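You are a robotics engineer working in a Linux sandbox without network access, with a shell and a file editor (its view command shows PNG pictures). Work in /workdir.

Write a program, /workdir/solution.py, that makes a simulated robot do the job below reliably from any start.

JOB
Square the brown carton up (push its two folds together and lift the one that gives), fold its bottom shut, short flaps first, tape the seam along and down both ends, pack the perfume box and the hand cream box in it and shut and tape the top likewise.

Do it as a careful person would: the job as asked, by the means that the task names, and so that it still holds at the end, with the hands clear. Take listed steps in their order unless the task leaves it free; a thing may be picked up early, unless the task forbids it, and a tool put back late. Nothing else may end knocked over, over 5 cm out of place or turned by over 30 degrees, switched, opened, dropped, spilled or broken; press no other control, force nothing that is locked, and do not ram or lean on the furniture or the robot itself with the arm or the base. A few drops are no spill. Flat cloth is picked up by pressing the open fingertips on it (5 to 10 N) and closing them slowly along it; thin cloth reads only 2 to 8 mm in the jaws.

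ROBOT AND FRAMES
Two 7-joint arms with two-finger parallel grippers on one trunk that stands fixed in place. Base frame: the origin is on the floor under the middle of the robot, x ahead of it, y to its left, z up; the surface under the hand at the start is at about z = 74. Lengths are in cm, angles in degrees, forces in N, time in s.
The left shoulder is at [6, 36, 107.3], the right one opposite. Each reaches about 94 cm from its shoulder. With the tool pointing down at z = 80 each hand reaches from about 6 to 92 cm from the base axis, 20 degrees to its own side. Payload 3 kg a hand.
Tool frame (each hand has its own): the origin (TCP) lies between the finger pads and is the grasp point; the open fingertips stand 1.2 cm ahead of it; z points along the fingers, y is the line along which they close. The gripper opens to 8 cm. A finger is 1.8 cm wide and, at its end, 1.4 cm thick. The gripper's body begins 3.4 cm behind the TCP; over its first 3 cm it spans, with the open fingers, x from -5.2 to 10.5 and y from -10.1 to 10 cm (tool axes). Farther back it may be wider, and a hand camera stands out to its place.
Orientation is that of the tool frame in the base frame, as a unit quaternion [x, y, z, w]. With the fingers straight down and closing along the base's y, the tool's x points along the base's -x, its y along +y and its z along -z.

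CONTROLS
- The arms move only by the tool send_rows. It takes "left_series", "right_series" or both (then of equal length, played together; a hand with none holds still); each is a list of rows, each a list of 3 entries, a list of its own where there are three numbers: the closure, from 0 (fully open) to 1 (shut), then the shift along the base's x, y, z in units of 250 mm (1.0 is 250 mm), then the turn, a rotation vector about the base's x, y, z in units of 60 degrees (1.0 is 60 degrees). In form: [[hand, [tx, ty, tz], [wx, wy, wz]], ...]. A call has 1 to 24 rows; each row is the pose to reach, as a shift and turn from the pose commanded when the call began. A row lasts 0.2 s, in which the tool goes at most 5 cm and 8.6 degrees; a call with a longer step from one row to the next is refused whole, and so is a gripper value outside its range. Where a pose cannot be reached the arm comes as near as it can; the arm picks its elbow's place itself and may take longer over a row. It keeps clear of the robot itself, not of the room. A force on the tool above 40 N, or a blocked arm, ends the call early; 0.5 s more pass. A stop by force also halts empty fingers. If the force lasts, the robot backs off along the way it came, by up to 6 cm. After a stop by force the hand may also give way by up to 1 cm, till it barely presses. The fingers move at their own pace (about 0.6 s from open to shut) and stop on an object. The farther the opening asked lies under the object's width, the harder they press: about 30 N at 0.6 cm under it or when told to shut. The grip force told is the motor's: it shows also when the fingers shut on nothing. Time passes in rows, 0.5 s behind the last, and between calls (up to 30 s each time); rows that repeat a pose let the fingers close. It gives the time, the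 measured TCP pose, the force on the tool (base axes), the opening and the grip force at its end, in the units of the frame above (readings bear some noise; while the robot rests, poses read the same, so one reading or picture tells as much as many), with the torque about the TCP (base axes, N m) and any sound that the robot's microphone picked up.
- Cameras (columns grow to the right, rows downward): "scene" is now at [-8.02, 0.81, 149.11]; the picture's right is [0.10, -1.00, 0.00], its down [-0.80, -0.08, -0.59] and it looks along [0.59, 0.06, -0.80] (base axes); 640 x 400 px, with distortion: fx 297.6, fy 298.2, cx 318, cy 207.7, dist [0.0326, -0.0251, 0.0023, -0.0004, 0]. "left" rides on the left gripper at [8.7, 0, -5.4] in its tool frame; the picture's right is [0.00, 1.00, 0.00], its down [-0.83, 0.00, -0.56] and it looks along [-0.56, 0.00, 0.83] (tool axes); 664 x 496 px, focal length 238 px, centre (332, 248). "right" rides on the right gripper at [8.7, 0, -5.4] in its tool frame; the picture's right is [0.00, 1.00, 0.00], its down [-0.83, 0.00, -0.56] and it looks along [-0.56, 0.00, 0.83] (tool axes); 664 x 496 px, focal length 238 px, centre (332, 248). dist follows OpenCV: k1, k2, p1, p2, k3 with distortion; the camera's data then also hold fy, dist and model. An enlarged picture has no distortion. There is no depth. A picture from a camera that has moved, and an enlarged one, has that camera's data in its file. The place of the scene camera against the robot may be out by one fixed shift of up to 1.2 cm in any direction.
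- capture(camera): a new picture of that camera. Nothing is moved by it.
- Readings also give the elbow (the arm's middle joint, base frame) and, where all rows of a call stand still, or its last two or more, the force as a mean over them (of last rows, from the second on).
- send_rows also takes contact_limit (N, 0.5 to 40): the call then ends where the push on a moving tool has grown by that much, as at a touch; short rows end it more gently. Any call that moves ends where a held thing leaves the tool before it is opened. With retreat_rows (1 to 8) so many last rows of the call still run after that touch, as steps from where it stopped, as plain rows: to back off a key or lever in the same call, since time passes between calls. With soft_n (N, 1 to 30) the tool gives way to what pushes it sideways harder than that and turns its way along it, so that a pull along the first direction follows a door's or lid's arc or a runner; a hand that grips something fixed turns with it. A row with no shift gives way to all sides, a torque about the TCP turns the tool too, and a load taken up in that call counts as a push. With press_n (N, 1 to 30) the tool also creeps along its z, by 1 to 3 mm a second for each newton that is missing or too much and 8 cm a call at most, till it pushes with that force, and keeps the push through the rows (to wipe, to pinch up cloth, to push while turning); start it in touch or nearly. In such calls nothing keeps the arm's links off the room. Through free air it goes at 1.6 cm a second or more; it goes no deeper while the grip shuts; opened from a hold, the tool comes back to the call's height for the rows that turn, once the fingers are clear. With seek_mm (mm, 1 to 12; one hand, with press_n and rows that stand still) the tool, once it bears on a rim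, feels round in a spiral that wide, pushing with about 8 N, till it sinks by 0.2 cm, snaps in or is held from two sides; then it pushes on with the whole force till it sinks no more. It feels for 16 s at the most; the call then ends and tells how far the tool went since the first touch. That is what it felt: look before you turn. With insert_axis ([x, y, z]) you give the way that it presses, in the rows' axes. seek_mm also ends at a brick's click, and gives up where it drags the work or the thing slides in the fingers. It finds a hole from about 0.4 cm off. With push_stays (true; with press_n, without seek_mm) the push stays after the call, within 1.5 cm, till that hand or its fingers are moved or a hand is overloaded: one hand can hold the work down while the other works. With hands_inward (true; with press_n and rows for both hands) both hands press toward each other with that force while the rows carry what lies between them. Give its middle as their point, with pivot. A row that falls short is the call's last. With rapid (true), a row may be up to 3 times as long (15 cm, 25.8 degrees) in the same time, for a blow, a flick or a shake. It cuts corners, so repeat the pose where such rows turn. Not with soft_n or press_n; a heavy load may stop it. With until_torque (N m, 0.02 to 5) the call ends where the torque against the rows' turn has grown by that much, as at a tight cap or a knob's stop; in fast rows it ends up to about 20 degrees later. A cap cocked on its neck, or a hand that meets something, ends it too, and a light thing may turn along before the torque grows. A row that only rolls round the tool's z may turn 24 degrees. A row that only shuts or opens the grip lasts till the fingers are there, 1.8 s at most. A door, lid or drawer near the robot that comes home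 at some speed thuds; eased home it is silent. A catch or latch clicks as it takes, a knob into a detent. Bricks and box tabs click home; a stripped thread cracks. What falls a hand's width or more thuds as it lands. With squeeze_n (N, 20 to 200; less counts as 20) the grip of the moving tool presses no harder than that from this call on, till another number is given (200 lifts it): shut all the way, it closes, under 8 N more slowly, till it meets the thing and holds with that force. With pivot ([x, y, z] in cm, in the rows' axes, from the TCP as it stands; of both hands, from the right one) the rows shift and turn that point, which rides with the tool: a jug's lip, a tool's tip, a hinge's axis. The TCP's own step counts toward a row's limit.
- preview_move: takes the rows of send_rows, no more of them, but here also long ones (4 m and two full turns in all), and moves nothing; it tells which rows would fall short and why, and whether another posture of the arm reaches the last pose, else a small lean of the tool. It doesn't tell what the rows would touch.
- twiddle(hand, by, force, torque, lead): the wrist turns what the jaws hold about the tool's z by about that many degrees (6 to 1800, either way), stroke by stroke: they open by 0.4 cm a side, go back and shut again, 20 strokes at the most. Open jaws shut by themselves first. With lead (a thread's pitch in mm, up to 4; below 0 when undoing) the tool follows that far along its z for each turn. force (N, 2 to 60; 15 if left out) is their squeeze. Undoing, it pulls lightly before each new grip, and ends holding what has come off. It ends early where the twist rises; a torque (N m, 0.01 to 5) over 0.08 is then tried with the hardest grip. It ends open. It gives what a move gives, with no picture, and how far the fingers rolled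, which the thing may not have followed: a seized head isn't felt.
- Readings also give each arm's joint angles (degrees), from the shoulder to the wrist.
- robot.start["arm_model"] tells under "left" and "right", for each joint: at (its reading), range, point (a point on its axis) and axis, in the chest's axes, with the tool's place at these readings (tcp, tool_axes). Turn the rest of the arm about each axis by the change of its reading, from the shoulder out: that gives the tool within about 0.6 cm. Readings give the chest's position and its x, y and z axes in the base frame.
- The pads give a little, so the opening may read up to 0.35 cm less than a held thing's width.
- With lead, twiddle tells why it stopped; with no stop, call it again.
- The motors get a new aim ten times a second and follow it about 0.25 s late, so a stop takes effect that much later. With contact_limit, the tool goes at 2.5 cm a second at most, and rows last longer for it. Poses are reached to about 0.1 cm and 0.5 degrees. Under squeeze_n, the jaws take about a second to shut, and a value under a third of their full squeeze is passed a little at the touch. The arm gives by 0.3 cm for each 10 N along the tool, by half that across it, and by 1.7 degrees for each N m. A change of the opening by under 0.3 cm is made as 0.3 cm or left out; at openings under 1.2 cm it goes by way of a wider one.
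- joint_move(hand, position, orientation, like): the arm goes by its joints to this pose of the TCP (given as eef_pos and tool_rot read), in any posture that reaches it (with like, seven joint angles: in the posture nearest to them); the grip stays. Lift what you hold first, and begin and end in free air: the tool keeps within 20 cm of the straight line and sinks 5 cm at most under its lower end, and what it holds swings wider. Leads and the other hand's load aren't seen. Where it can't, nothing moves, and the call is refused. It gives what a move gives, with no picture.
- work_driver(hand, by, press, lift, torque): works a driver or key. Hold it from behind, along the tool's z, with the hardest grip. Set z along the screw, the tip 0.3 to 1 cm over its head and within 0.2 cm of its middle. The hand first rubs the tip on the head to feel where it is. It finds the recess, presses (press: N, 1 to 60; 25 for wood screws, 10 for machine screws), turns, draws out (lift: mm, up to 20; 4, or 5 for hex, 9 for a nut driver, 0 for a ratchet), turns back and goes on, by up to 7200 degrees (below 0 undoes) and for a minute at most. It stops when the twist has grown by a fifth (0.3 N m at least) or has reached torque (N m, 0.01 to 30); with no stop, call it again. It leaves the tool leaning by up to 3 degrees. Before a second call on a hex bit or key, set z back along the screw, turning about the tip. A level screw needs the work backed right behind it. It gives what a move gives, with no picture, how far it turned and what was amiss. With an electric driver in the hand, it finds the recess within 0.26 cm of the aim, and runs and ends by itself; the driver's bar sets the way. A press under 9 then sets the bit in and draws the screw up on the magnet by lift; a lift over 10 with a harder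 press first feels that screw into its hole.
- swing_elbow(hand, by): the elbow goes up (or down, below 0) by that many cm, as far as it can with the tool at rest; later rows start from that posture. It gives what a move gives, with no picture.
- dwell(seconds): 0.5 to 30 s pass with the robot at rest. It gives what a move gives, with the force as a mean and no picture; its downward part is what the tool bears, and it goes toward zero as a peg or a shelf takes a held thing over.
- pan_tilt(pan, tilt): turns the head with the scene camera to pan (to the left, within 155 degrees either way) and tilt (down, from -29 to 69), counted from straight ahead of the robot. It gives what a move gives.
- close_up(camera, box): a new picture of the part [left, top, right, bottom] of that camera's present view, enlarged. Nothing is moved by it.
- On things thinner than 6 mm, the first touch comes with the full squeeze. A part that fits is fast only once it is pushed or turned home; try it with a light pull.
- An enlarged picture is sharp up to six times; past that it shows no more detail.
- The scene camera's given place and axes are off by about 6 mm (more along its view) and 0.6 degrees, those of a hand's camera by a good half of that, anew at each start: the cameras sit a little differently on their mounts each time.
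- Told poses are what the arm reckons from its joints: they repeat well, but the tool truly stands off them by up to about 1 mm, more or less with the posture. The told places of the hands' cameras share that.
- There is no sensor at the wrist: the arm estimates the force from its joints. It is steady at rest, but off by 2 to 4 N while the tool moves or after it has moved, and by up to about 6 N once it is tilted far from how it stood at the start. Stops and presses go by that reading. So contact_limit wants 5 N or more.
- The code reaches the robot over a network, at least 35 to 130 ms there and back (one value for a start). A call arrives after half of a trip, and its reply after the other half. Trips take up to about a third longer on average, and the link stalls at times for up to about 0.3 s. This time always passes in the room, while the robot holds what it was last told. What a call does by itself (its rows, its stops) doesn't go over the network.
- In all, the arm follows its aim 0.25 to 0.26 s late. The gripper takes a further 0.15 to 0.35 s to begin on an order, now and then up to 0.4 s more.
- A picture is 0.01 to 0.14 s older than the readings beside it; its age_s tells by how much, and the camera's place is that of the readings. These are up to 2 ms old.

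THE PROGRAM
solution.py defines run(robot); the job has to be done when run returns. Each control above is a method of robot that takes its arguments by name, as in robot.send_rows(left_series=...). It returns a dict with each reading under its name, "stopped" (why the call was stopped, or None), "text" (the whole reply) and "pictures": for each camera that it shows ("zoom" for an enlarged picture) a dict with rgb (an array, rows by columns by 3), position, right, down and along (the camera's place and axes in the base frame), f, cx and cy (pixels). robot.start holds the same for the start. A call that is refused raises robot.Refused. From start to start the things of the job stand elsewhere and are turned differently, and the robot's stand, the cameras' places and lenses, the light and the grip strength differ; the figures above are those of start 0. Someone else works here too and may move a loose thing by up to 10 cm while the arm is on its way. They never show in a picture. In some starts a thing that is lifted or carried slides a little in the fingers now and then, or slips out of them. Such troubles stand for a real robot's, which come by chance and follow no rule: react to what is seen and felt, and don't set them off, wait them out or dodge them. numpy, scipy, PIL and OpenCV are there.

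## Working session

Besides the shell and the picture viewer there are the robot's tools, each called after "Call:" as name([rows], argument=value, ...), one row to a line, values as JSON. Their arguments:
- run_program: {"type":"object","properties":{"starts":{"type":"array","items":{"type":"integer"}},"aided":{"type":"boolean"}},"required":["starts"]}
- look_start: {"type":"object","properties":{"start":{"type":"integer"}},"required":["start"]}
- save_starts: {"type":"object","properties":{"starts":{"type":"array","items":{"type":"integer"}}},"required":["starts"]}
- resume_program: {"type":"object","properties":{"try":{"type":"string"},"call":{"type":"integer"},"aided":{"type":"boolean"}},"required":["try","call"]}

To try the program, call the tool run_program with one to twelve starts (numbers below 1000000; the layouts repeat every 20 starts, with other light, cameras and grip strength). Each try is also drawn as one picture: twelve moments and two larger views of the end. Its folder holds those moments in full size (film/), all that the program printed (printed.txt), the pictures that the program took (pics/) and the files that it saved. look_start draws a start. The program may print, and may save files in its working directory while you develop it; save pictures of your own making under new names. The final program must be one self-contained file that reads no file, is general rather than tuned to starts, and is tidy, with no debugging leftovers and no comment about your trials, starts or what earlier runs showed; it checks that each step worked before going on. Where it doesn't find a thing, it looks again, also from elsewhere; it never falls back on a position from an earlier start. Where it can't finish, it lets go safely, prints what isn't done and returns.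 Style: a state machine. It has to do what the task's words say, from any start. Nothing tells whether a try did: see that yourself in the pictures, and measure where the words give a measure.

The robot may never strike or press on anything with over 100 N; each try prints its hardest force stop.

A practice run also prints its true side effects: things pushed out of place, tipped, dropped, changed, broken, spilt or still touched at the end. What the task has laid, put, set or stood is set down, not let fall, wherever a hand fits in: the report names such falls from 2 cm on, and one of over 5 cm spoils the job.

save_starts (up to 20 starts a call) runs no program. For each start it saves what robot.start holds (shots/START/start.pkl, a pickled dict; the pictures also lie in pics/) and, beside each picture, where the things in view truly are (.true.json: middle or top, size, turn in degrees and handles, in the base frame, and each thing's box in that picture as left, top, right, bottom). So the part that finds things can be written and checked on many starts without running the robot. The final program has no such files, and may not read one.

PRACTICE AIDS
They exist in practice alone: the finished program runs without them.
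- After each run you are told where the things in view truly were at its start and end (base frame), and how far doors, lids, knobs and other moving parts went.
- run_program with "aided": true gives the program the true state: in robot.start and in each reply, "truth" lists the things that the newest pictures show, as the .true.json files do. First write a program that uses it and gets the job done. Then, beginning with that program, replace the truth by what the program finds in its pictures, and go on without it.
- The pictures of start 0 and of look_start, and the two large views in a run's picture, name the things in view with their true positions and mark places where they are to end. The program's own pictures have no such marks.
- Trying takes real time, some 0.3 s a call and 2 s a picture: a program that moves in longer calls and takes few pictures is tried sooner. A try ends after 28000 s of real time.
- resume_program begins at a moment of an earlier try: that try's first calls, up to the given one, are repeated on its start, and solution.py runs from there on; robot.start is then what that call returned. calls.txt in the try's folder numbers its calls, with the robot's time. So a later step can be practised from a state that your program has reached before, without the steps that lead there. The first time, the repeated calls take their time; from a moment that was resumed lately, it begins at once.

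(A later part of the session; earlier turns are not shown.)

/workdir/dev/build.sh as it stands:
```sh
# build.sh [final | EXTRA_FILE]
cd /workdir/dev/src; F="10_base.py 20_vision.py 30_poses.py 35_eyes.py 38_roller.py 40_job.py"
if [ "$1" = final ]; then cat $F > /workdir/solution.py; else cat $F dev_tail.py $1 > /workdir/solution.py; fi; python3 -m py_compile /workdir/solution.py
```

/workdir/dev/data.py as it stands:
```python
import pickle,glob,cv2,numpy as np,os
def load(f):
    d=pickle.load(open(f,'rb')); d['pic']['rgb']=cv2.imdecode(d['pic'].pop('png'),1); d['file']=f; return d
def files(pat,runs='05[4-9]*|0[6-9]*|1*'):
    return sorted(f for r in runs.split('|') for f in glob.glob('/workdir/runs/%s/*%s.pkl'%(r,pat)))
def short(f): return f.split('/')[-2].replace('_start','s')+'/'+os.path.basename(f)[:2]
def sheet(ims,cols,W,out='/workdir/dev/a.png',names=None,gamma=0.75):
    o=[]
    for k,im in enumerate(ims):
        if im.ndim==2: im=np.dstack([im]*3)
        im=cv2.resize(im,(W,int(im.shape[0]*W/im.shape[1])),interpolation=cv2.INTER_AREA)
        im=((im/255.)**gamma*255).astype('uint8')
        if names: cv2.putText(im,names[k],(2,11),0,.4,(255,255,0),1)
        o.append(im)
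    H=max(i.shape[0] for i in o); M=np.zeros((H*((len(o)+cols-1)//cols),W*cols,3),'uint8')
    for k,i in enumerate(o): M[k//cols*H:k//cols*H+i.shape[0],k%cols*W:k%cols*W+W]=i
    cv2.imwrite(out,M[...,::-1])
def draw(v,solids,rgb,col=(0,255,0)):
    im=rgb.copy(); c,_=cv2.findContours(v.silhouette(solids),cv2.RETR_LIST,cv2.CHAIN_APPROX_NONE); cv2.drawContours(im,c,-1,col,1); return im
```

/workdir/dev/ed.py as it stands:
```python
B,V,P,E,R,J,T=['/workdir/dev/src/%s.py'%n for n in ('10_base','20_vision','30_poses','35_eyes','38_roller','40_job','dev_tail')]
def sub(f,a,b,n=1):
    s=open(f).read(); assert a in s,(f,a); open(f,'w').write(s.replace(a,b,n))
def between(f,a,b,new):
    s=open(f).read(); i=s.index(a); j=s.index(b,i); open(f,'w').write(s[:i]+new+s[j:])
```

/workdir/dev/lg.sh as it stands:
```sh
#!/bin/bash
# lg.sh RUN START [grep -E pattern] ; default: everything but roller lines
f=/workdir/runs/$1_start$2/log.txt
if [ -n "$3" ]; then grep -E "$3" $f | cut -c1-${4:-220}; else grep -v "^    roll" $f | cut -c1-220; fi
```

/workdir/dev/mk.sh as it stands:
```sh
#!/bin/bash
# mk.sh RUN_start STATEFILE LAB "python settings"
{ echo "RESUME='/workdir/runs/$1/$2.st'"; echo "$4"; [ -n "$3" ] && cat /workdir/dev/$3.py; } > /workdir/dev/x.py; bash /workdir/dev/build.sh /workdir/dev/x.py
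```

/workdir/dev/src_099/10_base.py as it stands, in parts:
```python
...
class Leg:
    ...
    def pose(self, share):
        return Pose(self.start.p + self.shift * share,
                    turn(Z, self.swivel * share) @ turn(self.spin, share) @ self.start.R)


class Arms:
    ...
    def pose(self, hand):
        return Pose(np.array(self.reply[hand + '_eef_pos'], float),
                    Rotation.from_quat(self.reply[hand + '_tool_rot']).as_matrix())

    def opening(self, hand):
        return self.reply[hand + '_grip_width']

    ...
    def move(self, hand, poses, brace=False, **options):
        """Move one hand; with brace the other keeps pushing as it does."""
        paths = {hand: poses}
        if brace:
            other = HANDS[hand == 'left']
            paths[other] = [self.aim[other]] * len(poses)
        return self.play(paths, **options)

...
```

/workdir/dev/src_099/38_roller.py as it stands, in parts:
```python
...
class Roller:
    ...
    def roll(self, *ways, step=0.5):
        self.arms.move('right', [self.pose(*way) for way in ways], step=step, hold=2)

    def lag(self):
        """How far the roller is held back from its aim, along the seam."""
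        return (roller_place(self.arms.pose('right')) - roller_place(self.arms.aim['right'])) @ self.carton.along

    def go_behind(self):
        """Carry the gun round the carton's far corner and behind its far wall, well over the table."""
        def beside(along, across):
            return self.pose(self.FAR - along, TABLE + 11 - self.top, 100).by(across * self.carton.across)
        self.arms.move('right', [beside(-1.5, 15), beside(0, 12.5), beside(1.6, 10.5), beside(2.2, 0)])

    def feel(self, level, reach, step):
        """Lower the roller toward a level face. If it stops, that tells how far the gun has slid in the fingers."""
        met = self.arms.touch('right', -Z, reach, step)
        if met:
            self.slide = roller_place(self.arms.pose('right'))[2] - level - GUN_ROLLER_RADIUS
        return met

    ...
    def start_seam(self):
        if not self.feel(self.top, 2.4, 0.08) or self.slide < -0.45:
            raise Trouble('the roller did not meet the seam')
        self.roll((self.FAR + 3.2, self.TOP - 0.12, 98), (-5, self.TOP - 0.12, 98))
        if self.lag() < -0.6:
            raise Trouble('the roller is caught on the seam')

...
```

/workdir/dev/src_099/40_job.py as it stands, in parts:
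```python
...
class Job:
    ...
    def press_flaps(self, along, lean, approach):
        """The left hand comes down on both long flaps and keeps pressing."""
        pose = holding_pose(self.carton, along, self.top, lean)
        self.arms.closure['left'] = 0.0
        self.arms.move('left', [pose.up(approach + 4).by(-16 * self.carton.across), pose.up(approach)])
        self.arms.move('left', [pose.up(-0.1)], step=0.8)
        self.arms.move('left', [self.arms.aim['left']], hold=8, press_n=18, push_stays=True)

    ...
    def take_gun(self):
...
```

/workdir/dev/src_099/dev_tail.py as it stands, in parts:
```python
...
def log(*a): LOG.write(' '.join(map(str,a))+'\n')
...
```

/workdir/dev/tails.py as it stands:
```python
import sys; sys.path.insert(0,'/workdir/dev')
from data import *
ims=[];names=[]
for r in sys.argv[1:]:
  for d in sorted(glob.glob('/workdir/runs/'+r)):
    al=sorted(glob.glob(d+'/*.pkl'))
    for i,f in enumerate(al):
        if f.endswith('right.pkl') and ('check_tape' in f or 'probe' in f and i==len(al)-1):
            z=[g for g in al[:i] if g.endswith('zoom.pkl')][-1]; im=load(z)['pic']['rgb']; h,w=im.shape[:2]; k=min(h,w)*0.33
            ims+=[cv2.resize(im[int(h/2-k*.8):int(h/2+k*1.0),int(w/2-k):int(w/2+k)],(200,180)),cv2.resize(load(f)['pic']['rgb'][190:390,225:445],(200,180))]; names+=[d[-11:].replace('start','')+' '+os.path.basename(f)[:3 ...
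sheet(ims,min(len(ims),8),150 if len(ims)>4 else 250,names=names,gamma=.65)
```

View /workdir/dev/a.png

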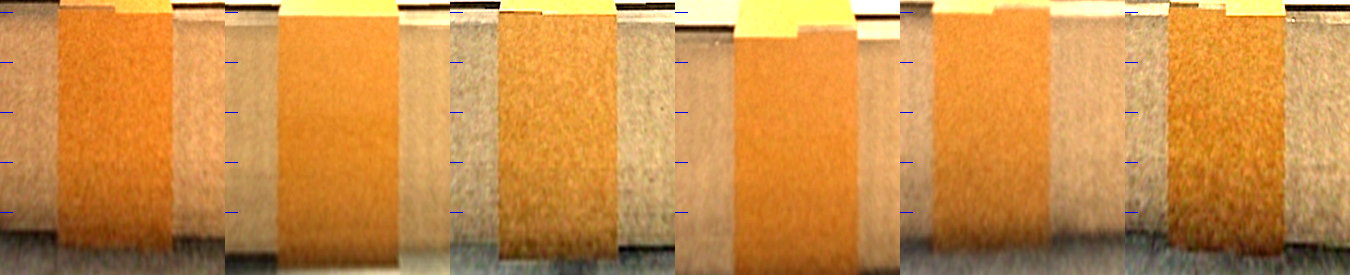

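```bash
cd /workdir; for s in 121 122 123; do bash dev/lg.sh 099 $s "^    roll|STATE.* tape" 140 | awk '/STATE/{printf "\n"; next} {if($(NF-1)>0) printf "%s %s:%s  ",$2,$3,$(NF-1)}'; done; echo; head -c 1500 runs/099_start121/calls.txt | tail -c 300
```

```text
[-9.1 -1.8:1  [-5.0 1.1:2  [12.1 -1.7:1  [11.7 -5.5:1  
[-11.0 -8.1:1  [-9.1 -1.8:3  [-5.0 1.1:2  [12.1 -1.7:1  [11.8 -1.7:1  [11.5 -5.5:2  
[-9.1 -1.8:1  [-9.4 2.8:1  [-5.0 1.1:1  [9.0 0.9:1  [12.8 -1.7:1  [12.6 -1.7:1  [12.2 -5.5:1  
[-11.0 -8.1:1  [-9.1 -1.8:3  [-9.4 2.8:2  [-5.0 1.1:2  [12.6 -1.7:1  [12.3 -1.7:1  [11.7 -5.5:2  
[-9.1 -1.8:1  [-5.0 1.1:2  [12.1 -1.7:1  [11.5 -5.5:1  
[-11.0 -8.1:1  [-9.1 -1.8:3  [-9.4 2.8:1  [-5.0 1.1:2  [12.6 -1.7:1  [12.0 -5.5:2  
22.3 s send_rows
65 128.5 s send_rows
66 131.4 s send_rows
67 138.0 s dwell
68 141.0 s send_rows
69 142.8 s send_rows
70 144.9 s joint_move
71 146.4 s joint_move
72 146.5 s close_up
73 146.6 s capture
74 146.8 s capture
75 151.1 s send_rows
76 154.5 s send_rows
77 156.6 s send_rows
```

```bash
cd /workdir; cat > /tmp/e.py <<'EOF'
exec(open('/workdir/dev/ed.py').read())
sub(R,"if not self.feel(self.top, 2.4, 0.08) or self.slide < -0.45:","if not self.feel(self.top, 2.7, 0.08):")
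EOF
python3 /tmp/e.py; bash dev/build.sh
```

```text
(no output)
```

Call:
run_program(starts=[125,130,132,134,135,139], aided=true)

```text
start 125: the program ran to its end; ended at 729 s after 322 calls; force stops 0; side effects: none; picture: runs/100_start125/film.png
truly, at the start (base frame, cm): brown carton middle [53.6, -10.5, 74.2], turned -55.0 degrees; perfume box middle [47.8, 19.4, 76.4], turned -108.0 degrees; brown carton inside top [50.1, -13.0, 81.8], turned -55.0 degrees; hand cream box middle [59.4, 16.3, 76.2], turned -103.0 degrees; brown carton back bottom flap middle [55.1, -27.8, 75.1], turned to 0.0 degrees (shut 90.0, open 0.0); brown carton back wall middle [62.2, -22.8, 75.1], turned to 178.0 degrees (shut 90.0, open 0.0); brown carton front bottom flap middle [46.5, -15.5, 74.2], turned to 0.0 degrees (shut 90.0, open 0.0); brown carton left bottom flap middle [44.8, -12.4, 74.8], turned to 0.0 degrees (shut 90.0, open 0.0); red tape gun middle [49.8, -49.7, 76.9], turned -18.0 degrees; brown carton back top flap middle [69.3, -17.9, 75.1], turned to 0.0 degrees (shut 90.0, open 0.0); brown carton left wall middle [51.6, -7.7, 74.8], turned to 2.0 degrees (shut 90.0, open 0.0); wooden tray middle [53.6, 17.8, 74.6], turned -15.0 degrees; brown carton front top flap middle [60.7, -5.6, 74.2], turned to 0.0 degrees (shut 90.0, open 0.0); brown carton left top flap middle [58.3, -2.9, 74.8], turned to 0.0 degrees (shut 90.0, open 0.0); carton leaflet middle [91.5, -20.3, 87.3], turned -70.0 degrees
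truly, at the end (base frame, cm): brown carton middle [52.1, -4.3, 79.0], turned 26.0 degrees; red tape gun middle [50.2, -49.8, 76.9], turned -18.0 degrees; wooden tray middle [53.6, 17.8, 74.6], turned -15.0 degrees; brown carton left top flap middle [48.9, -14.4, 83.1], turned to 94.8 degrees (shut 90.0, open 0.0); brown carton back top flap middle [57.3, -14.5, 83.8], turned to 90.4 degrees (shut 90.0, open 0.0); brown carton left wall middle [45.5, -16.1, 79.0], turned to 89.4 degrees (shut 90.0, open 0.0); brown carton back wall middle [59.0, -18.0, 79.0], turned to 90.6 degrees (shut 90.0, open 0.0); brown carton front top flap middle [53.8, -7.7, 83.8], turned to 90.5 degrees (shut 90.0, open 0.0)
truly, parts that move: brown carton back bottom flap turns from 90 (shut) to 0 (open) degrees: 0 at the start, 0 to 90.6 on the way, 90 at the end; brown carton back wall turns from 90 (shut) to 0 (open) degrees: 178 at the start, 46.8 to 178 on the way, 90.6 at the end; brown carton front bottom flap turns from 90 (shut) to 0 (open) degrees: 0 at the start, 0 to 90.6 on the way, 90 at the end; brown carton left bottom flap turns from 90 (shut) to 0 (open) degrees: 0 at the start, 0 to 155.9 on the way, 90.5 at the end; brown carton back top flap turns from 90 (shut) to 0 (open) degrees: 0 at the start, -94.4 to 90.5 on the way, 90.4 at the end; brown carton left wall turns from 90 (shut) to 0 (open) degrees: 2 at the start, 2 to 133.2 on the way, 89.4 at the end; brown carton front top flap turns from 90 (shut) to 0 (open) degrees: 0 at the start, -94.8 to 90.6 on the way, 90.5 at the end; brown carton left top flap turns from 90 (shut) to 0 (open) degrees: 0 at the start, 0 to 158.2 on the way, 94.8 at the end
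The carton is packed and taped.

start 130: the program ran to its end; ended at 712 s after 321 calls; force stops 0; side effects: none; picture: runs/100_start130/film.png
truly, at the start (base frame, cm): brown carton middle [57.4, -11.1, 74.2], turned -77.0 degrees; perfume box middle [54.9, 22.0, 76.4], turned -129.0 degrees; brown carton inside top [53.3, -12.1, 81.8], turned -77.0 degrees; hand cream box middle [64.5, 14.9, 76.2], turned -124.0 degrees; brown carton back bottom flap middle [52.5, -27.7, 75.1], turned to 0.0 degrees (shut 90.0, open 0.0); brown carton back wall middle [60.9, -25.7, 75.1], turned to 178.0 degrees (shut 90.0, open 0.0); brown carton front bottom flap middle [49.0, -13.1, 74.2], turned to 0.0 degrees (shut 90.0, open 0.0); brown carton left bottom flap middle [48.6, -9.6, 74.8], turned to 0.0 degrees (shut 90.0, open 0.0); wooden tray middle [59.7, 18.4, 74.6], turned -37.0 degrees; brown carton left wall middle [56.6, -7.7, 74.8], turned to 2.0 degrees (shut 90.0, open 0.0); brown carton back top flap middle [69.3, -23.7, 75.1], turned to 0.0 degrees (shut 90.0, open 0.0); brown carton front top flap middle [65.8, -9.2, 74.2], turned to 0.0 degrees (shut 90.0, open 0.0); brown carton left top flap middle [64.6, -5.8, 74.8], turned to 0.0 degrees (shut 90.0, open 0.0); red tape gun middle [59.5, -46.2, 76.9], turned -12.0 degrees
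truly, at the end (base frame, cm): brown carton middle [52.3, -6.2, 79.0], turned 26.0 degrees; red tape gun middle [59.8, -46.5, 76.9], turned -12.0 degrees; brown carton left top flap middle [48.8, -16.5, 83.2], turned to 93.9 degrees (shut 90.0, open 0.0); wooden tray middle [59.7, 18.4, 74.6], turned -37.0 degrees; brown carton back top flap middle [56.9, -16.8, 83.8], turned to 90.4 degrees (shut 90.0, open 0.0); brown carton left wall middle [45.4, -18.1, 79.0], turned to 92.1 degrees (shut 90.0, open 0.0); brown carton back wall middle [58.5, -20.2, 79.0], turned to 87.9 degrees (shut 90.0, open 0.0); brown carton front top flap middle [54.0, -9.6, 83.8], turned to 90.4 degrees (shut 90.0, open 0.0)
truly, parts that move: brown carton back bottom flap turns from 90 (shut) to 0 (open) degrees: 0 at the start, 0 to 90.4 on the way, 90 at the end; brown carton back wall turns from 90 (shut) to 0 (open) degrees: 178 at the start, 45.9 to 178 on the way, 87.9 at the end; brown carton front bottom flap turns from 90 (shut) to 0 (open) degrees: 0 at the start, 0 to 90.4 on the way, 90 at the end; brown carton left bottom flap turns from 90 (shut) to 0 (open) degrees: 0 at the start, 0 to 154.4 on the way, 89.7 at the end; brown carton left wall turns from 90 (shut) to 0 (open) degrees: 2 at the start, 2 to 134.1 on the way, 92.1 at the end; brown carton back top flap turns from 90 (shut) to 0 (open) degrees: 0 at the start, -94.8 to 90.4 on the way, 90.4 at the end; brown carton front top flap turns from 90 (shut) to 0 (open) degrees: 0 at the start, -95.1 to 90.4 on the way, 90.4 at the end; brown carton left top flap turns from 90 (shut) to 0 (open) degrees: 0 at the start, 0 to 156.8 on the way, 93.9 at the end
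The carton is packed and taped.

start 132: the program ran to its end; ended at 727 s after 322 calls; force stops 0; side effects: none; picture: runs/100_start132/film.png
truly, at the start (base frame, cm): brown carton middle [63.9, -15.5, 74.2], turned -69.0 degrees; perfume box middle [58.6, 21.3, 76.4], turned 164.0 degrees; brown carton inside top [59.9, -17.0, 81.8], turned -69.0 degrees; hand cream box middle [55.8, 9.6, 76.2], turned 169.0 degrees; wooden tray middle [57.2, 15.5, 74.6], turned -103.0 degrees; brown carton front bottom flap middle [55.8, -18.5, 74.2], turned to 0.0 degrees (shut 90.0, open 0.0); brown carton left bottom flap middle [54.9, -15.1, 74.8], turned to 0.0 degrees (shut 90.0, open 0.0); brown carton back bottom flap middle [61.1, -32.6, 75.1], turned to 0.0 degrees (shut 90.0, open 0.0); brown carton left wall middle [62.6, -12.2, 74.8], turned to 2.0 degrees (shut 90.0, open 0.0); brown carton back wall middle [69.2, -29.5, 75.1], turned to 178.0 degrees (shut 90.0, open 0.0); brown carton left top flap middle [70.4, -9.3, 74.8], turned to 0.0 degrees (shut 90.0, open 0.0); brown carton front top flap middle [72.0, -12.5, 74.2], turned to 0.0 degrees (shut 90.0, open 0.0); brown carton back top flap middle [77.2, -26.5, 75.1], turned to 0.0 degrees (shut 90.0, open 0.0); red tape gun middle [58.6, -55.5, 76.9], turned 8.0 degrees
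truly, at the end (base frame, cm): brown carton middle [52.1, -8.1, 79.0], turned 26.0 degrees; brown carton left top flap middle [48.9, -18.2, 83.1], turned to 94.3 degrees (shut 90.0, open 0.0); red tape gun middle [59.0, -55.8, 76.9], turned 8.0 degrees; brown carton back top flap middle [57.3, -18.4, 83.8], turned to 90.4 degrees (shut 90.0, open 0.0); wooden tray middle [57.2, 15.5, 74.6], turned -103.0 degrees; brown carton left wall middle [45.5, -19.9, 79.0], turned to 89.6 degrees (shut 90.0, open 0.0); brown carton back wall middle [59.0, -21.8, 79.0], turned to 90.4 degrees (shut 90.0, open 0.0); brown carton front top flap middle [53.8, -11.5, 83.8], turned to 90.4 degrees (shut 90.0, open 0.0)
truly, parts that move: brown carton front bottom flap turns from 90 (shut) to 0 (open) degrees: 0 at the start, 0 to 90.6 on the way, 90 at the end; brown carton left bottom flap turns from 90 (shut) to 0 (open) degrees: 0 at the start, 0 to 156.3 on the way, 90.7 at the end; brown carton back bottom flap turns from 90 (shut) to 0 (open) degrees: 0 at the start, 0 to 90.6 on the way, 90 at the end; brown carton left wall turns from 90 (shut) to 0 (open) degrees: 2 at the start, 2 to 134.6 on the way, 89.6 at the end; brown carton back wall turns from 90 (shut) to 0 (open) degrees: 178 at the start, 45.4 to 178 on the way, 90.4 at the end; brown carton left top flap turns from 90 (shut) to 0 (open) degrees: 0 at the start, 0 to 157.3 on the way, 94.3 at the end; brown carton front top flap turns from 90 (shut) to 0 (open) degrees: 0 at the start, -93.5 to 90.5 on the way, 90.4 at the end; brown carton back top flap turns from 90 (shut) to 0 (open) degrees: 0 at the start, -94 to 90.5 on the way, 90.4 at the end
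The carton is packed and taped.

start 134: the program ran to its end; ended at 1054 s after 473 calls; force stops 0; side effects: none; picture: runs/100_start134/film.png
truly, at the start (base frame, cm): brown carton middle [52.1, -13.4, 74.2], turned -84.0 degrees; perfume box middle [64.6, 18.6, 76.4], turned 124.0 degrees; brown carton inside top [48.0, -13.9, 81.8], turned -84.0 degrees; hand cream box middle [55.0, 11.4, 76.2], turned 129.0 degrees; wooden tray middle [59.8, 15.0, 74.6], turned -143.0 degrees; red tape gun middle [52.8, -47.2, 76.9], turned 16.0 degrees; brown carton back top flap middle [62.4, -27.4, 75.1], turned to 0.0 degrees (shut 90.0, open 0.0); brown carton back wall middle [53.8, -28.3, 75.1], turned to 178.0 degrees (shut 90.0, open 0.0); brown carton back bottom flap middle [45.3, -29.3, 75.1], turned to 0.0 degrees (shut 90.0, open 0.0); brown carton front top flap middle [60.7, -12.5, 74.2], turned to 0.0 degrees (shut 90.0, open 0.0); carton leaflet middle [90.8, -23.7, 87.3], turned -85.0 degrees; brown carton left wall middle [51.7, -10.0, 74.8], turned to 2.0 degrees (shut 90.0, open 0.0); brown carton left top flap middle [59.9, -9.0, 74.8], turned to 0.0 degrees (shut 90.0, open 0.0); brown carton front bottom flap middle [43.6, -14.4, 74.2], turned to 0.0 degrees (shut 90.0, open 0.0); brown carton left bottom flap middle [43.6, -10.9, 74.8], turned to 0.0 degrees (shut 90.0, open 0.0)
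truly, at the end (base frame, cm): brown carton middle [51.6, -8.3, 79.0], turned 25.0 degrees; red tape gun middle [53.6, -47.0, 76.9], turned 16.0 degrees; brown carton left top flap middle [48.4, -18.2, 83.1], turned to 94.5 degrees (shut 90.0, open 0.0); brown carton back top flap middle [57.1, -18.5, 83.8], turned to 90.3 degrees (shut 90.0, open 0.0); brown carton left wall middle [45.1, -19.9, 79.0], turned to 87.6 degrees (shut 90.0, open 0.0); wooden tray middle [59.8, 15.0, 74.6], turned -143.0 degrees; brown carton back wall middle [58.7, -22.0, 79.0], turned to 92.4 degrees (shut 90.0, open 0.0); brown carton front top flap middle [53.2, -11.8, 83.8], turned to 90.4 degrees (shut 90.0, open 0.0); brown carton right top flap middle [61.9, -12.1, 83.3], turned to 91.6 degrees (shut 90.0, open 0.0)
truly, parts that move: brown carton back top flap turns from 90 (shut) to 0 (open) degrees: 0 at the start, -94.8 to 90.4 on the way, 90.3 at the end; brown carton back wall turns from 90 (shut) to 0 (open) degrees: 178 at the start, 48.3 to 178 on the way, 92.4 at the end; brown carton back bottom flap turns from 90 (shut) to 0 (open) degrees: 0 at the start, 0 to 90.4 on the way, 90 at the end; brown carton front top flap turns from 90 (shut) to 0 (open) degrees: 0 at the start, -92.8 to 90.4 on the way, 90.4 at the end; brown carton left wall turns from 90 (shut) to 0 (open) degrees: 2 at the start, 2 to 131.7 on the way, 87.6 at the end; brown carton left top flap turns from 90 (shut) to 0 (open) degrees: 0 at the start, 0 to 157.8 on the way, 94.5 at the end; brown carton front bottom flap turns from 90 (shut) to 0 (open) degrees: 0 at the start, 0 to 90.4 on the way, 90 at the end; brown carton left bottom flap turns from 90 (shut) to 0 (open) degrees: 0 at the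 start, 0 to 155.4 on the way, 90 at the end
the tape on the bottom does not reach down both ends
the cut was not heard
the tape on the bottom does not reach down both ends
The carton is packed and taped.

start 135: the program ran to its end; ended at 735 s after 331 calls; force stops 0; side effects: none; picture: runs/100_start135/film.png
truly, at the start (base frame, cm): brown carton middle [49.0, 0.0, 74.2], turned 3.0 degrees; perfume box middle [65.0, 24.9, 76.4], turned 89.0 degrees; brown carton inside top [49.2, -4.2, 81.8], turned 3.0 degrees; hand cream box middle [53.0, 24.7, 76.2], turned 93.0 degrees; wooden tray middle [59.0, 24.8, 74.6], turned -179.0 degrees; brown carton back bottom flap middle [64.4, -7.9, 75.1], turned to 0.0 degrees (shut 90.0, open 0.0); carton leaflet middle [85.7, -20.1, 87.3], turned -97.0 degrees; brown carton back wall middle [64.0, 0.7, 75.1], turned to 178.0 degrees (shut 90.0, open 0.0); brown carton back top flap middle [63.6, 9.4, 75.1], turned to 0.0 degrees (shut 90.0, open 0.0); brown carton front top flap middle [48.6, 8.7, 74.2], turned to 0.0 degrees (shut 90.0, open 0.0); brown carton front bottom flap middle [49.4, -8.6, 74.2], turned to 0.0 degrees (shut 90.0, open 0.0); brown carton left top flap middle [45.1, 8.1, 74.8], turned to 0.0 degrees (shut 90.0, open 0.0); brown carton left bottom flap middle [45.9, -8.4, 74.8], turned to 0.0 degrees (shut 90.0, open 0.0); brown carton left wall middle [45.5, -0.1, 74.8], turned to 2.0 degrees (shut 90.0, open 0.0)
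truly, at the end (base frame, cm): brown carton middle [52.2, -2.0, 79.0], turned 25.0 degrees; red tape gun middle [44.9, -42.4, 76.9], turned -11.0 degrees; wooden tray middle [59.0, 24.8, 74.6], turned -179.0 degrees; brown carton left top flap middle [48.9, -12.1, 83.1], turned to 94.7 degrees (shut 90.0, open 0.0); brown carton front top flap middle [53.8, -5.5, 83.8], turned to 90.4 degrees (shut 90.0, open 0.0); brown carton back top flap middle [57.2, -12.4, 83.8], turned to 90.4 degrees (shut 90.0, open 0.0); brown carton left wall middle [45.4, -13.8, 79.0], turned to 89.8 degrees (shut 90.0, open 0.0); brown carton back wall middle [58.8, -15.9, 79.0], turned to 90.2 degrees (shut 90.0, open 0.0); brown carton right top flap middle [62.2, -5.8, 83.3], turned to 91.9 degrees (shut 90.0, open 0.0)
truly, parts that move: brown carton back bottom flap turns from 90 (shut) to 0 (open) degrees: 0 at the start, 0 to 90.5 on the way, 90 at the end; brown carton back wall turns from 90 (shut) to 0 (open) degrees: 178 at the start, 45 to 178 on the way, 90.2 at the end; brown carton back top flap turns from 90 (shut) to 0 (open) degrees: 0 at the start, -94 to 90.6 on the way, 90.4 at the end; brown carton front top flap turns from 90 (shut) to 0 (open) degrees: 0 at the start, -93.5 to 90.6 on the way, 90.4 at the end; brown carton front bottom flap turns from 90 (shut) to 0 (open) degrees: 0 at the start, 0 to 90.6 on the way, 90 at the end; brown carton left top flap turns from 90 (shut) to 0 (open) degrees: 0 at the start, 0 to 158.1 on the way, 94.7 at the end; brown carton left bottom flap turns from 90 (shut) to 0 (open) degrees: 0 at the start, 0 to 155 on the way, 90 at the end; brown carton left wall turns from 90 (shut) to 0 (open) degrees: 2 at the start,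 2 to 135 on the way, 89.8 at the end
The carton is packed and taped.

start 139: the program ran to its end; ended at 723 s after 322 calls; force stops 0; side effects: none; picture: runs/100_start139/film.png
truly, at the start (base frame, cm): brown carton middle [52.6, -14.4, 74.2], turned -71.0 degrees; perfume box middle [53.4, 26.1, 76.4], turned -136.0 degrees; brown carton inside top [48.6, -15.8, 81.8], turned -71.0 degrees; hand cream box middle [62.2, 17.9, 76.2], turned -131.0 degrees; brown carton back wall middle [57.5, -28.6, 75.1], turned to 178.0 degrees (shut 90.0, open 0.0); brown carton back top flap middle [65.7, -25.8, 75.1], turned to 0.0 degrees (shut 90.0, open 0.0); brown carton back bottom flap middle [49.4, -31.4, 75.1], turned to 0.0 degrees (shut 90.0, open 0.0); wooden tray middle [57.8, 22.0, 74.6], turned -43.0 degrees; brown carton front top flap middle [60.8, -11.6, 74.2], turned to 0.0 degrees (shut 90.0, open 0.0); brown carton left wall middle [51.5, -11.1, 74.8], turned to 2.0 degrees (shut 90.0, open 0.0); brown carton front bottom flap middle [44.5, -17.3, 74.2], turned to 0.0 degrees (shut 90.0, open 0.0); brown carton left top flap middle [59.3, -8.4, 74.8], turned to 0.0 degrees (shut 90.0, open 0.0); brown carton left bottom flap middle [43.7, -13.8, 74.8], turned to 0.0 degrees (shut 90.0, open 0.0); red tape gun middle [50.8, -52.8, 76.9], turned -13.0 degrees; carton leaflet middle [90.4, -28.8, 87.3], turned -109.0 degrees
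truly, at the end (base frame, cm): brown carton middle [51.9, -6.4, 79.0], turned 27.0 degrees; red tape gun middle [51.3, -52.7, 76.9], turned -13.0 degrees; wooden tray middle [57.8, 22.0, 74.6], turned -43.0 degrees; brown carton left top flap middle [48.8, -16.5, 83.1], turned to 94.2 degrees (shut 90.0, open 0.0); brown carton back top flap middle [57.2, -16.6, 83.8], turned to 90.5 degrees (shut 90.0, open 0.0); brown carton left wall middle [45.4, -18.2, 79.0], turned to 89.3 degrees (shut 90.0, open 0.0); brown carton back wall middle [58.9, -20.0, 79.0], turned to 90.7 degrees (shut 90.0, open 0.0); brown carton front top flap middle [53.6, -9.8, 83.8], turned to 90.5 degrees (shut 90.0, open 0.0)
truly, parts that move: brown carton back wall turns from 90 (shut) to 0 (open) degrees: 178 at the start, 46.7 to 178 on the way, 90.7 at the end; brown carton back top flap turns from 90 (shut) to 0 (open) degrees: 0 at the start, -94.5 to 90.5 on the way, 90.5 at the end; brown carton back bottom flap turns from 90 (shut) to 0 (open) degrees: 0 at the start, 0 to 90.6 on the way, 90 at the end; brown carton front top flap turns from 90 (shut) to 0 (open) degrees: 0 at the start, -94.1 to 90.5 on the way, 90.5 at the end; brown carton left wall turns from 90 (shut) to 0 (open) degrees: 2 at the start, 2 to 133.3 on the way, 89.3 at the end; brown carton front bottom flap turns from 90 (shut) to 0 (open) degrees: 0 at the start, 0 to 90.5 on the way, 90 at the end; brown carton left top flap turns from 90 (shut) to 0 (open) degrees: 0 at the start, 0 to 157.3 on the way, 94.2 at the end; brown carton left bottom flap turns from 90 (shut) to 0 (open) degrees: 0 at the start, 0 to 154.9 on the way, 89.9 at the end
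The carton is packed and taped.
```

```bash
cd /workdir; bash dev/sum.sh 100; grep -h "MARGIN" runs/100_*/log.txt | head; grep -h "FORCE" runs/100_*/log.txt | grep -v " tape \|return_gun\|fold_long" | cut -c1-100; bash dev/lg.sh 100 134 "^    roll|snap|from_hands gun|carton \(.*(50|90)\)|touch" 130 | sed -n '1,27p'; python3 dev/tails.py '100_start134' '100_start125' '100_start13[02]'
```

```text
100_start125 ppQUslcgTrceboPkPkslcgTrc. grip ['35'] shares 0.00 1.00 1.00 1.00 0.18 0.20 0.00 1.00 1.00 1.00 maxerr [0.29, 0.24, 1.2] elbow 44
100_start130 ppQUslcgTrceboPkPkslcgTrc. grip ['29'] shares 0.00 1.00 1.00 1.00 0.19 0.23 0.00 1.00 1.00 1.00 maxerr [0.21, 0.28, 2.0] elbow 42
100_start132 ppQUslcgTrceboPkPkslcgTrc. grip ['23'] shares 0.00 1.00 1.00 1.00 0.21 0.21 0.00 1.00 1.00 1.00 maxerr [0.42, 0.38, 1.7] elbow 40
100_start134 ppQpQUslcgCcgTrcgTrcgTrceboPkPkslcgTrc. grip ['21'] shares 0.00 0.00 1.00 1.00 0.73 1.00 1.00 0.70 1.00 1.00 1.00 0.20 0.21 0.00 1.00 1.00 1.00 maxerr [0.22, 0.15, 3.0] elbow 40
100_start135 pppQUslcgTrceboPkPkslcgTrc. grip ['37'] shares 0.00 1.00 1.00 1.00 0.21 0.20 0.00 1.00 1.00 1.00 maxerr [0.53, 0.34, 1.2] elbow 53
100_start139 ppQUslcgTrceboPkPkslcgTrc. grip ['22'] shares 0.00 1.00 1.00 1.00 0.22 0.23 0.00 1.00 1.00 1.00 maxerr [0.38, 0.37, 1.7] elbow 42
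    MARGIN #51 True 0.15 0.12 0.03 slack 1.0
    MARGIN #21 True 0.42 0.04 0.02 slack 1.7
   FORCE #37 square l 20 [1.7 19.5 1.3] r 18 [-1.9 -18.2 0.7]
   FORCE #37 square l 20 [-0.9 19.4 2.0] r 18 [2.7 -18.1 0.7]
   FORCE #40 square l 18 [0.8 18.1 2.8] r 20 [-4.0 -19.4 0.2]
   FORCE #43 square l 6 [0.9 5.5 -1.3] r 17 [-0.4 -5.7 16.2]
   FORCE #45 square l 2 [0.9 -0.6 -1.2] r 19 [-0.3 -1.8 18.5]
   FORCE #47 square l 19 [-0.8 17.6 8.1] r 19 [-0.6 -18.9 1.4]
   FORCE #37 square l 14 [0.6 14.2 1.5] r 21 [0.6 -20.9 0.0]
    carton ('bottom up', 92, 50) [53.8 -15.8 203.2] planned [55.5 -15.0 205.0] err(al -0.02 ac -0.14 yaw -1.8) Kbf=50 Kw=92 fbf=50
    carton ('bottom up', 92, 50) [55.4 -14.6 206.2] planned [55.5 -15.0 205.0] err(al -0.11 ac -0.01 yaw 1.3) Kbf=50 Kw=92 fbf=50 
    from_hands gun [52.3 -49.6 15.8] guess [52.2 -49.4 15.5] err(al -0.06 ac -0.18 yaw -0.2) (0.1s)
    roll [-13.9 -6.3 90.0] lag -0.12 dz -0.05 F[-1.7 0.3 -2.7] w2.21 g21 slide 0.00 0 (0.0s)
    touch False right z 93.62 w2.21 (0.0s)
    roll [-13.6 -8.1 90.0] lag -0.10 dz -0.01 F[-0.4 -0.6 -3.5] w2.21 g21 slide 0.00 0 (0.0s)
    roll [-11.0 -8.1 86.0] lag -0.57 dz 0.02 F[1.0 3.2 -2.7] w2.27 g21 slide 0.00 0 (0.0s)
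    roll [-9.1 -1.8 86.0] lag -0.61 dz 0.01 F[1.8 2.2 -3.2] w2.48 g21 slide 0.00 1 (0.0s)
    roll [-9.4 2.8 98.0] lag -0.03 dz 0.00 F[-0.2 -0.7 -3.5] w2.21 g21 slide 0.00 0 (0.0s)
    touch True right z 111.39 w2.21 (0.0s)
    roll [-5.0 1.1 98.0] lag -0.15 dz 0.14 F[0.9 1.8 4.3] w2.21 g21 slide 0.59 2 (0.0s)
    roll [9.0 0.9 130.0] lag -0.25 dz 0.06 F[-0.9 0.9 3.1] w2.21 g20 slide 0.59 0 (0.0s)
    roll [14.1 -1.7 158.0] lag 0.12 dz -0.04 F[-0.4 -1.3 -3.6] w2.21 g21 slide 0.59 0 (0.0s)
    roll [13.1 -1.7 158.0] lag 0.11 dz -0.08 F[-1.1 2.1 -2.2] w2.21 g22 slide 0.59 0 (0.0s)
    roll [12.8 -1.7 158.0] lag 0.12 dz -0.07 F[-1.3 -0.8 -1.2] w2.21 g21 slide 0.59 0 (0.0s)
    roll [12.6 -1.7 158.0] lag 0.13 dz -0.11 F[-5.0 -0.3 -2.2] w2.21 g22 slide 0.59 1 (0.0s)
    roll [12.3 -1.7 158.0] lag 0.26 dz -0.06 F[-7.1 -2.5 -0.3] w2.21 g21 slide 0.59 0 (0.0s)
    roll [12.1 -1.7 158.0] lag 0.30 dz -0.04 F[-6.5 -1.9 -0.8] w2.25 g21 slide 0.59 0 (0.0s)
    roll [11.8 -1.7 158.0] lag 0.27 dz -0.07 F[-4.4 -1.4 -0.6] w2.29 g21 slide 0.59 0 (0.0s)
    roll [11.5 -5.5 158.0] lag 0.30 dz -0.08 F[-6.1 -3.5 1.2] w2.33 g20 slide 0.59 1 (0.0s)
    roll [11.1 -5.5 146.0] lag 0.11 dz -0.07 F[-4.3 -0.8 -3.0] w2.39 g21 slide 0.59 0 (0.0s)
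    roll [11.0 -5.5 139.0] lag 0.06 dz -0.05 F[-4.0 -0.6 -1.7] w2.39 g21 slide 0.59 0 (0.0s)
   #141 send_rows ['heard: snap'] None
    roll [10.9 -5.5 134.0] lag 0.32 dz 0.01 F[-8.4 -3.2 0.4] w2.42 g21 slide 0.59 0 (0.0s)
    roll [15.1 -5.5 125.0] lag 0.06 dz -0.08 F[-0.8 1.1 -2.3] w2.39 g21 slide 0.59 0 (0.0s)
    touch True right z 77.64 w2.21 (0.0s)
    from_hands gun [53.8 -47.0 16.2] guess [52.9 -47.3 16.2] err(al 0.06 ac -0.22 yaw 0.2) (0.1s)
```

View /workdir/dev/a.png

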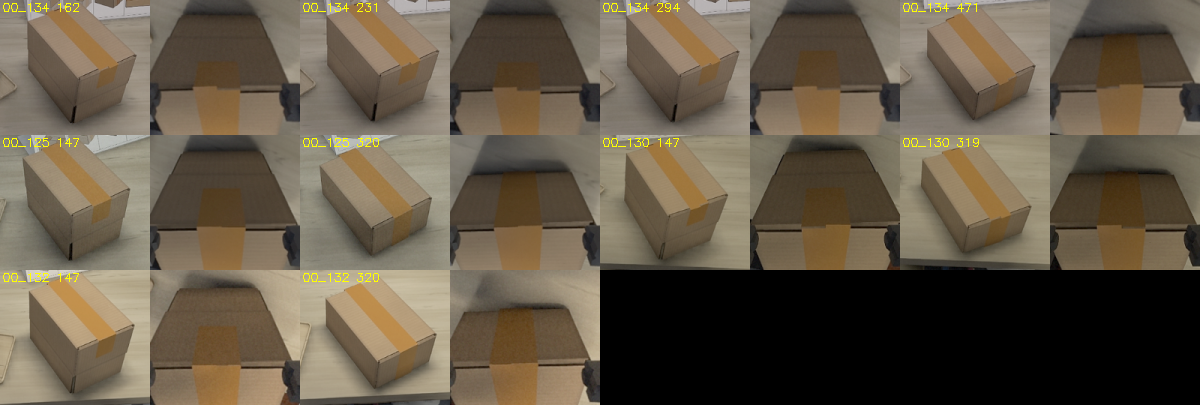

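```bash
cd /workdir; bash dev/lg.sh 100 134 "^    roll \[-(11|9.1|13.6)|carton \(.*(90)\)|from_hands gun|roll \[-5" 140 | cut -c1-125; for s in 132 139; do bash dev/lg.sh 100 $s "^    roll \[-(11|9.1)" 140 | head -2; done; bash dev/lg.sh 100 134 "STATE|wall_angle|jury|from_hands carton|carton \(" 150 | sed -n '2,18p'; cat dev/climb_lab.py
```

```text
    from_hands gun [52.3 -49.6 15.8] guess [52.2 -49.4 15.5] err(al -0.06 ac -0.18 yaw -0.2) (0.1s)
    roll [-13.6 -8.1 90.0] lag -0.10 dz -0.01 F[-0.4 -0.6 -3.5] w2.21 g21 slide 0.00 0 (0.0s)
    roll [-11.0 -8.1 86.0] lag -0.57 dz 0.02 F[1.0 3.2 -2.7] w2.27 g21 slide 0.00 0 (0.0s)
    roll [-9.1 -1.8 86.0] lag -0.61 dz 0.01 F[1.8 2.2 -3.2] w2.48 g21 slide 0.00 1 (0.0s)
    roll [-5.0 1.1 98.0] lag -0.15 dz 0.14 F[0.9 1.8 4.3] w2.21 g21 slide 0.59 2 (0.0s)
    from_hands gun [53.8 -47.0 16.2] guess [52.9 -47.3 16.2] err(al 0.06 ac -0.22 yaw 0.2) (0.1s)
    carton ('bottom up', 92, 90) [55.5 -14.6 206.2] planned [55.4 -14.6 205.0] err(al -0.22 ac -0.08 yaw 1.2) Kbf=90 Kw=92 fb
    from_hands gun [53.9 -46.9 16.2] guess [53.6 -46.9 16.0] err(al 0.16 ac -0.20 yaw 0.2) (0.1s)
    roll [-13.6 -8.1 90.0] lag -0.07 dz 0.01 F[-0.2 -1.3 -2.3] w2.21 g21 slide 0.00 0 (0.0s)
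    roll [-11.0 -8.1 86.0] lag -0.60 dz -0.01 F[2.7 2.9 -1.6] w2.27 g22 slide 0.00 0 (0.0s)
    roll [-9.1 -1.8 86.0] lag -0.67 dz 0.00 F[2.7 1.6 -2.3] w2.46 g21 slide 0.00 1 (0.0s)
    roll [-5.0 1.1 98.0] lag -0.07 dz 0.14 F[-1.0 0.6 4.2] w2.21 g20 slide 0.29 2 (0.0s)
    from_hands gun [53.6 -47.2 16.0] guess [52.9 -47.3 16.2] err(al 0.11 ac -0.22 yaw 0.0) (0.1s)
    carton ('bottom up', 92, 90) [55.6 -14.6 207.0] planned [55.5 -14.6 205.0] err(al -0.18 ac -0.09 yaw 1.9) Kbf=90 Kw=92 fb
    from_hands gun [53.6 -47.1 16.2] guess [53.2 -47.2 15.2] err(al 0.18 ac -0.17 yaw 0.2) (0.1s)
    roll [-13.6 -8.1 90.0] lag -0.01 dz 0.00 F[-1.6 0.9 -2.8] w2.21 g21 slide 0.00 0 (0.0s)
    roll [-11.0 -8.1 86.0] lag -0.42 dz 0.02 F[2.1 1.9 -2.7] w2.29 g21 slide 0.00 0 (0.0s)
    roll [-9.1 -1.8 86.0] lag -0.52 dz -0.01 F[2.8 2.0 -3.8] w2.48 g21 slide 0.00 1 (0.0s)
    roll [-5.0 1.1 98.0] lag -0.11 dz 0.10 F[-0.8 2.6 4.9] w2.21 g21 slide 0.40 2 (0.0s)
    from_hands gun [53.7 -47.3 16.5] guess [52.9 -47.3 16.2] err(al 0.15 ac -0.16 yaw 0.5) (0.1s)
    carton ('bottom up', 92, 90) [55.6 -14.6 206.8] planned [55.6 -14.6 205.0] err(al -0.07 ac -0.08 yaw 1.7) Kbf=90 Kw=92 fb
    from_hands gun [53.6 -47.4 16.2] guess [53.6 -47.3 16.0] err(al 0.07 ac -0.24 yaw 0.2) (0.1s)
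    roll [-13.6 -8.1 90.0] lag 0.06 dz -0.04 F[-1.6 1.6 -2.5] w2.21 g21 slide 0.00 0 (0.0s)
    roll [-11.0 -8.1 86.0] lag -0.44 dz 0.06 F[1.3 4.3 -1.4] w2.31 g21 slide 0.00 0 (0.0s)
    roll [-9.1 -1.8 86.0] lag -0.42 dz -0.01 F[1.9 2.6 -4.5] w2.52 g21 slide 0.00 2 (0.0s)
    roll [-5.0 1.1 98.0] lag -0.15 dz 0.12 F[1.0 1.3 5.7] w2.21 g21 slide 0.45 2 (0.0s)
    from_hands gun [53.8 -47.2 16.2] guess [52.9 -47.3 16.2] err(al 0.10 ac -0.22 yaw 0.2) (0.1s)
    carton ('upright', 92, 90) [55.1 -15.2 205.5] planned [55.0 -15.3 205.0] err(al 0.04 ac 0.02 yaw -1.9) Ktf=90 Kw=92 ftf=9
    roll [-11.0 -8.1 86.0] lag -0.64 dz 0.06 F[2.9 3.4 -3.9] w2.24 g22 slide 0.00 0 (0.0s)
    roll [-9.1 -1.8 86.0] lag -0.69 dz 0.09 F[4.7 2.6 -5.4] w2.43 g24 slide 0.00 1 (0.0s)
    roll [-11.0 -8.1 86.0] lag -0.64 dz 0.08 F[3.2 3.4 -1.6] w2.28 g23 slide 0.00 0 (0.0s)
    roll [-9.1 -1.8 86.0] lag -0.64 dz 0.05 F[2.2 4.7 -3.3] w2.46 g23 slide 0.00 1 (0.0s)
STATE #21 t=5 place_flat elbows 35 -36
    from_hands carton [53.6 -20.9 275.8] guess [53.1 -21.0 276.2] err(al 0.15 ac 0.66 yaw -0.2) (0.2s)
    from_hands carton [43.2 -19.1 258.8] guess [43.0 -19.0 260.0] err(al 0.12 ac 0.28 yaw -1.2) (0.2s)
STATE #30 t=32 place_flat elbows 26 -35
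STATE #30 t=32 square elbows 0 0
    from_hands carton [42.3 -18.6 261.5] guess [43.2 -19.1 258.8] err(al -0.22 ac -0.73 yaw 1.5) (0.2s)
STATE #34 t=40 place_flat elbows 32 -15
STATE #34 t=40 square elbows 0 0
    from_hands carton [42.4 -18.5 261.2] guess [42.3 -18.6 261.5] err(al -0.29 ac -0.67 yaw 1.2) (0.2s)
STATE #48 t=85 inspect elbows 34 -17
    jury {'flat/2/0': 69.4, 'lying/12/0': 73.5, 'lying/35/0': 82.9, 'lying/60/0': 84.0, 'lying/90/0': 100.0}
    carton ('lying', 90, 0) [42.3 -22.7 261.0] planned [41.8 -22.0 261.2] err(al 0.21 ac 0.01 yaw 0.0) Kw=92 lw=88 rw=88 (2.6s)
STATE #54 t=92 check_walls elbows 31 -32
    wall_angle 89 [42.3 -22.6 260.7] (1.1s)
STATE #54 t=92 stand_up elbows 0 0
    jury {'lying/90/0': 81.3, 'bottom up/0/0': 100.0}
    carton ('bottom up', 0, 0) [56.0 -15.1 247.7] planned [55.5 -15.0 249.7] err(al 0.02 ac 0.01 yaw -1.9) Kw=90 lw=90 rw=90 (1.2s)

def prepare(job,state):
    job.VISITS=dict.fromkeys(['inspect','recover','take_gun','tape','fetch_gun','set_carton','put_down','check_tape','return_gun'],200)
    a=job.arms; todo=list(VARIANTS); best=[0]
    def climb(r):
        far=r.FAR; name,ways=todo.pop(0); ang=ways[0][2]
        a.move('right',[r.pose(far-1,ways[0][1],ang+6)],step=1,hold=3); free=r.lag(); out=[]
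        for w in ways:
            a.move('right',[r.pose(far+w[0],w[1],w[2])],step=0.4,hold=2)
            snd=' '.join(l[6:] for l in a.reply['text'].split('\n') if 'heard' in l)
            out.append('%.1f/%.1f d%.2f w%.2f%s'%(w[0],w[1],free-r.lag(),a.opening('right'),snd))
        log('VAR',name,' | '.join(out))
        a.move('right',[r.pose(*w) for w in ((far + 2.2, -0.5, 90), (far + 1.3, 1.0, 94), (far + 1.0, 2.8, 98), (far + 2.5, 2.8, 98))],step=.5,hold=2)
    Roller.climb_far_wall=climb
    sh=View.share
    def share(*x): best[0]=sh(*x); return best[0]
    View.share=share; old=job.check_tape
    def check_tape():
        old()
        return job.take_gun if todo and best[0]<0.8 else None
    job.check_tape=check_tape
def ramp(i0,i1,h0,h1,a0,a1,n=7): return [(i0*.5,h0,a0)]+[tuple(x) for x in np.linspace([i0,h0,a0],[i1,h1,a1],n)]
VARIANTS=eval(VAR)
```

```bash
cd /workdir; for s in 132 139 134; do bash dev/lg.sh 100 $s "^    roll \[-(11|9.1)" 140 | tail -2; done; ls runs/100_start134/*take_gun.st; cat > dev/jab_lab.py <<'EOF'
def prepare(job,state):
    a=job.arms; job.take_gun(); r=job.roller; far=r.FAR
    r.go_behind(); job.press_flaps(7.5,12,7)
    for name,ways in VARIANTS:
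        r.roll((far-1,ways[0][1],ways[0][2]+4),step=1); free=r.lag(); out=[]
        for w in ways:
            a.move('right',[r.pose(far+w[0],w[1],w[2])],step=w[3],hold=2)
            snd=' '.join(l[6:] for l in a.reply['text'].split('\n') if 'heard' in l)
            out.append('%.1f/%.1f d%.2f w%.2f%s'%(w[0],w[1],free-r.lag(),a.opening('right'),snd))
        log('VAR',name,' | '.join(out))
        r.roll((far-1,ways[-1][1],90),(far-1,-1,90),step=1)
    raise SystemExit
slow=[(i,-5.6,86,.12) for i in (0.6,1.1,1.6,2.1,2.6,3.1,3.6)]
VARIANTS=[('slow',slow),('jab1.0',[(0.3,-5.6,86,.3),(1.3,-5.6,86,2)]),('jab2',[(0.3,-5.6,86,.3),(2.3,-5.6,86,2)]),('jab late',[(1.6,-5.6,86,.12),(2.6,-5.6,86,2)]),('mid',[(0.3,-5.6,86,.3),(2.3,-5.6,86,.5)]),('slow76',[(w[0],w[1],76,w[3]) for w in slow]),('slow',slow)]
EOF
n=$(ls runs/100_start134/*take_gun.st | sed 's/.*\/S//; s/_.*//' | sort -n | sed -n 2p); echo $n; bash dev/mk.sh 100_start134 S${n}_take_gun jab_lab "FMIN=30"
```

```text
    roll [-11.0 -8.1 86.0] lag -0.62 dz 0.05 F[4.2 2.8 -4.7] w2.27 g23 slide 0.00 1 (0.0s)
    roll [-9.1 -1.8 86.0] lag -0.67 dz 0.00 F[4.8 3.0 -5.5] w2.46 g22 slide 0.00 3 (0.0s)
    roll [-11.0 -8.1 86.0] lag -0.68 dz 0.16 F[2.9 4.3 -0.7] w2.31 g22 slide 0.00 1 (0.0s)
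    roll [-9.1 -1.8 86.0] lag -0.67 dz 0.08 F[3.1 3.2 -1.5] w2.52 g23 slide 0.00 3 (0.0s)
    roll [-11.0 -8.1 86.0] lag -0.44 dz 0.06 F[1.3 4.3 -1.4] w2.31 g21 slide 0.00 0 (0.0s)
    roll [-9.1 -1.8 86.0] lag -0.42 dz -0.01 F[1.9 2.6 -4.5] w2.52 g21 slide 0.00 2 (0.0s)
runs/100_start134/S100_take_gun.st
runs/100_start134/S164_take_gun.st
runs/100_start134/S233_take_gun.st
runs/100_start134/S408_take_gun.st
runs/100_start134/S91_take_gun.st
100
```

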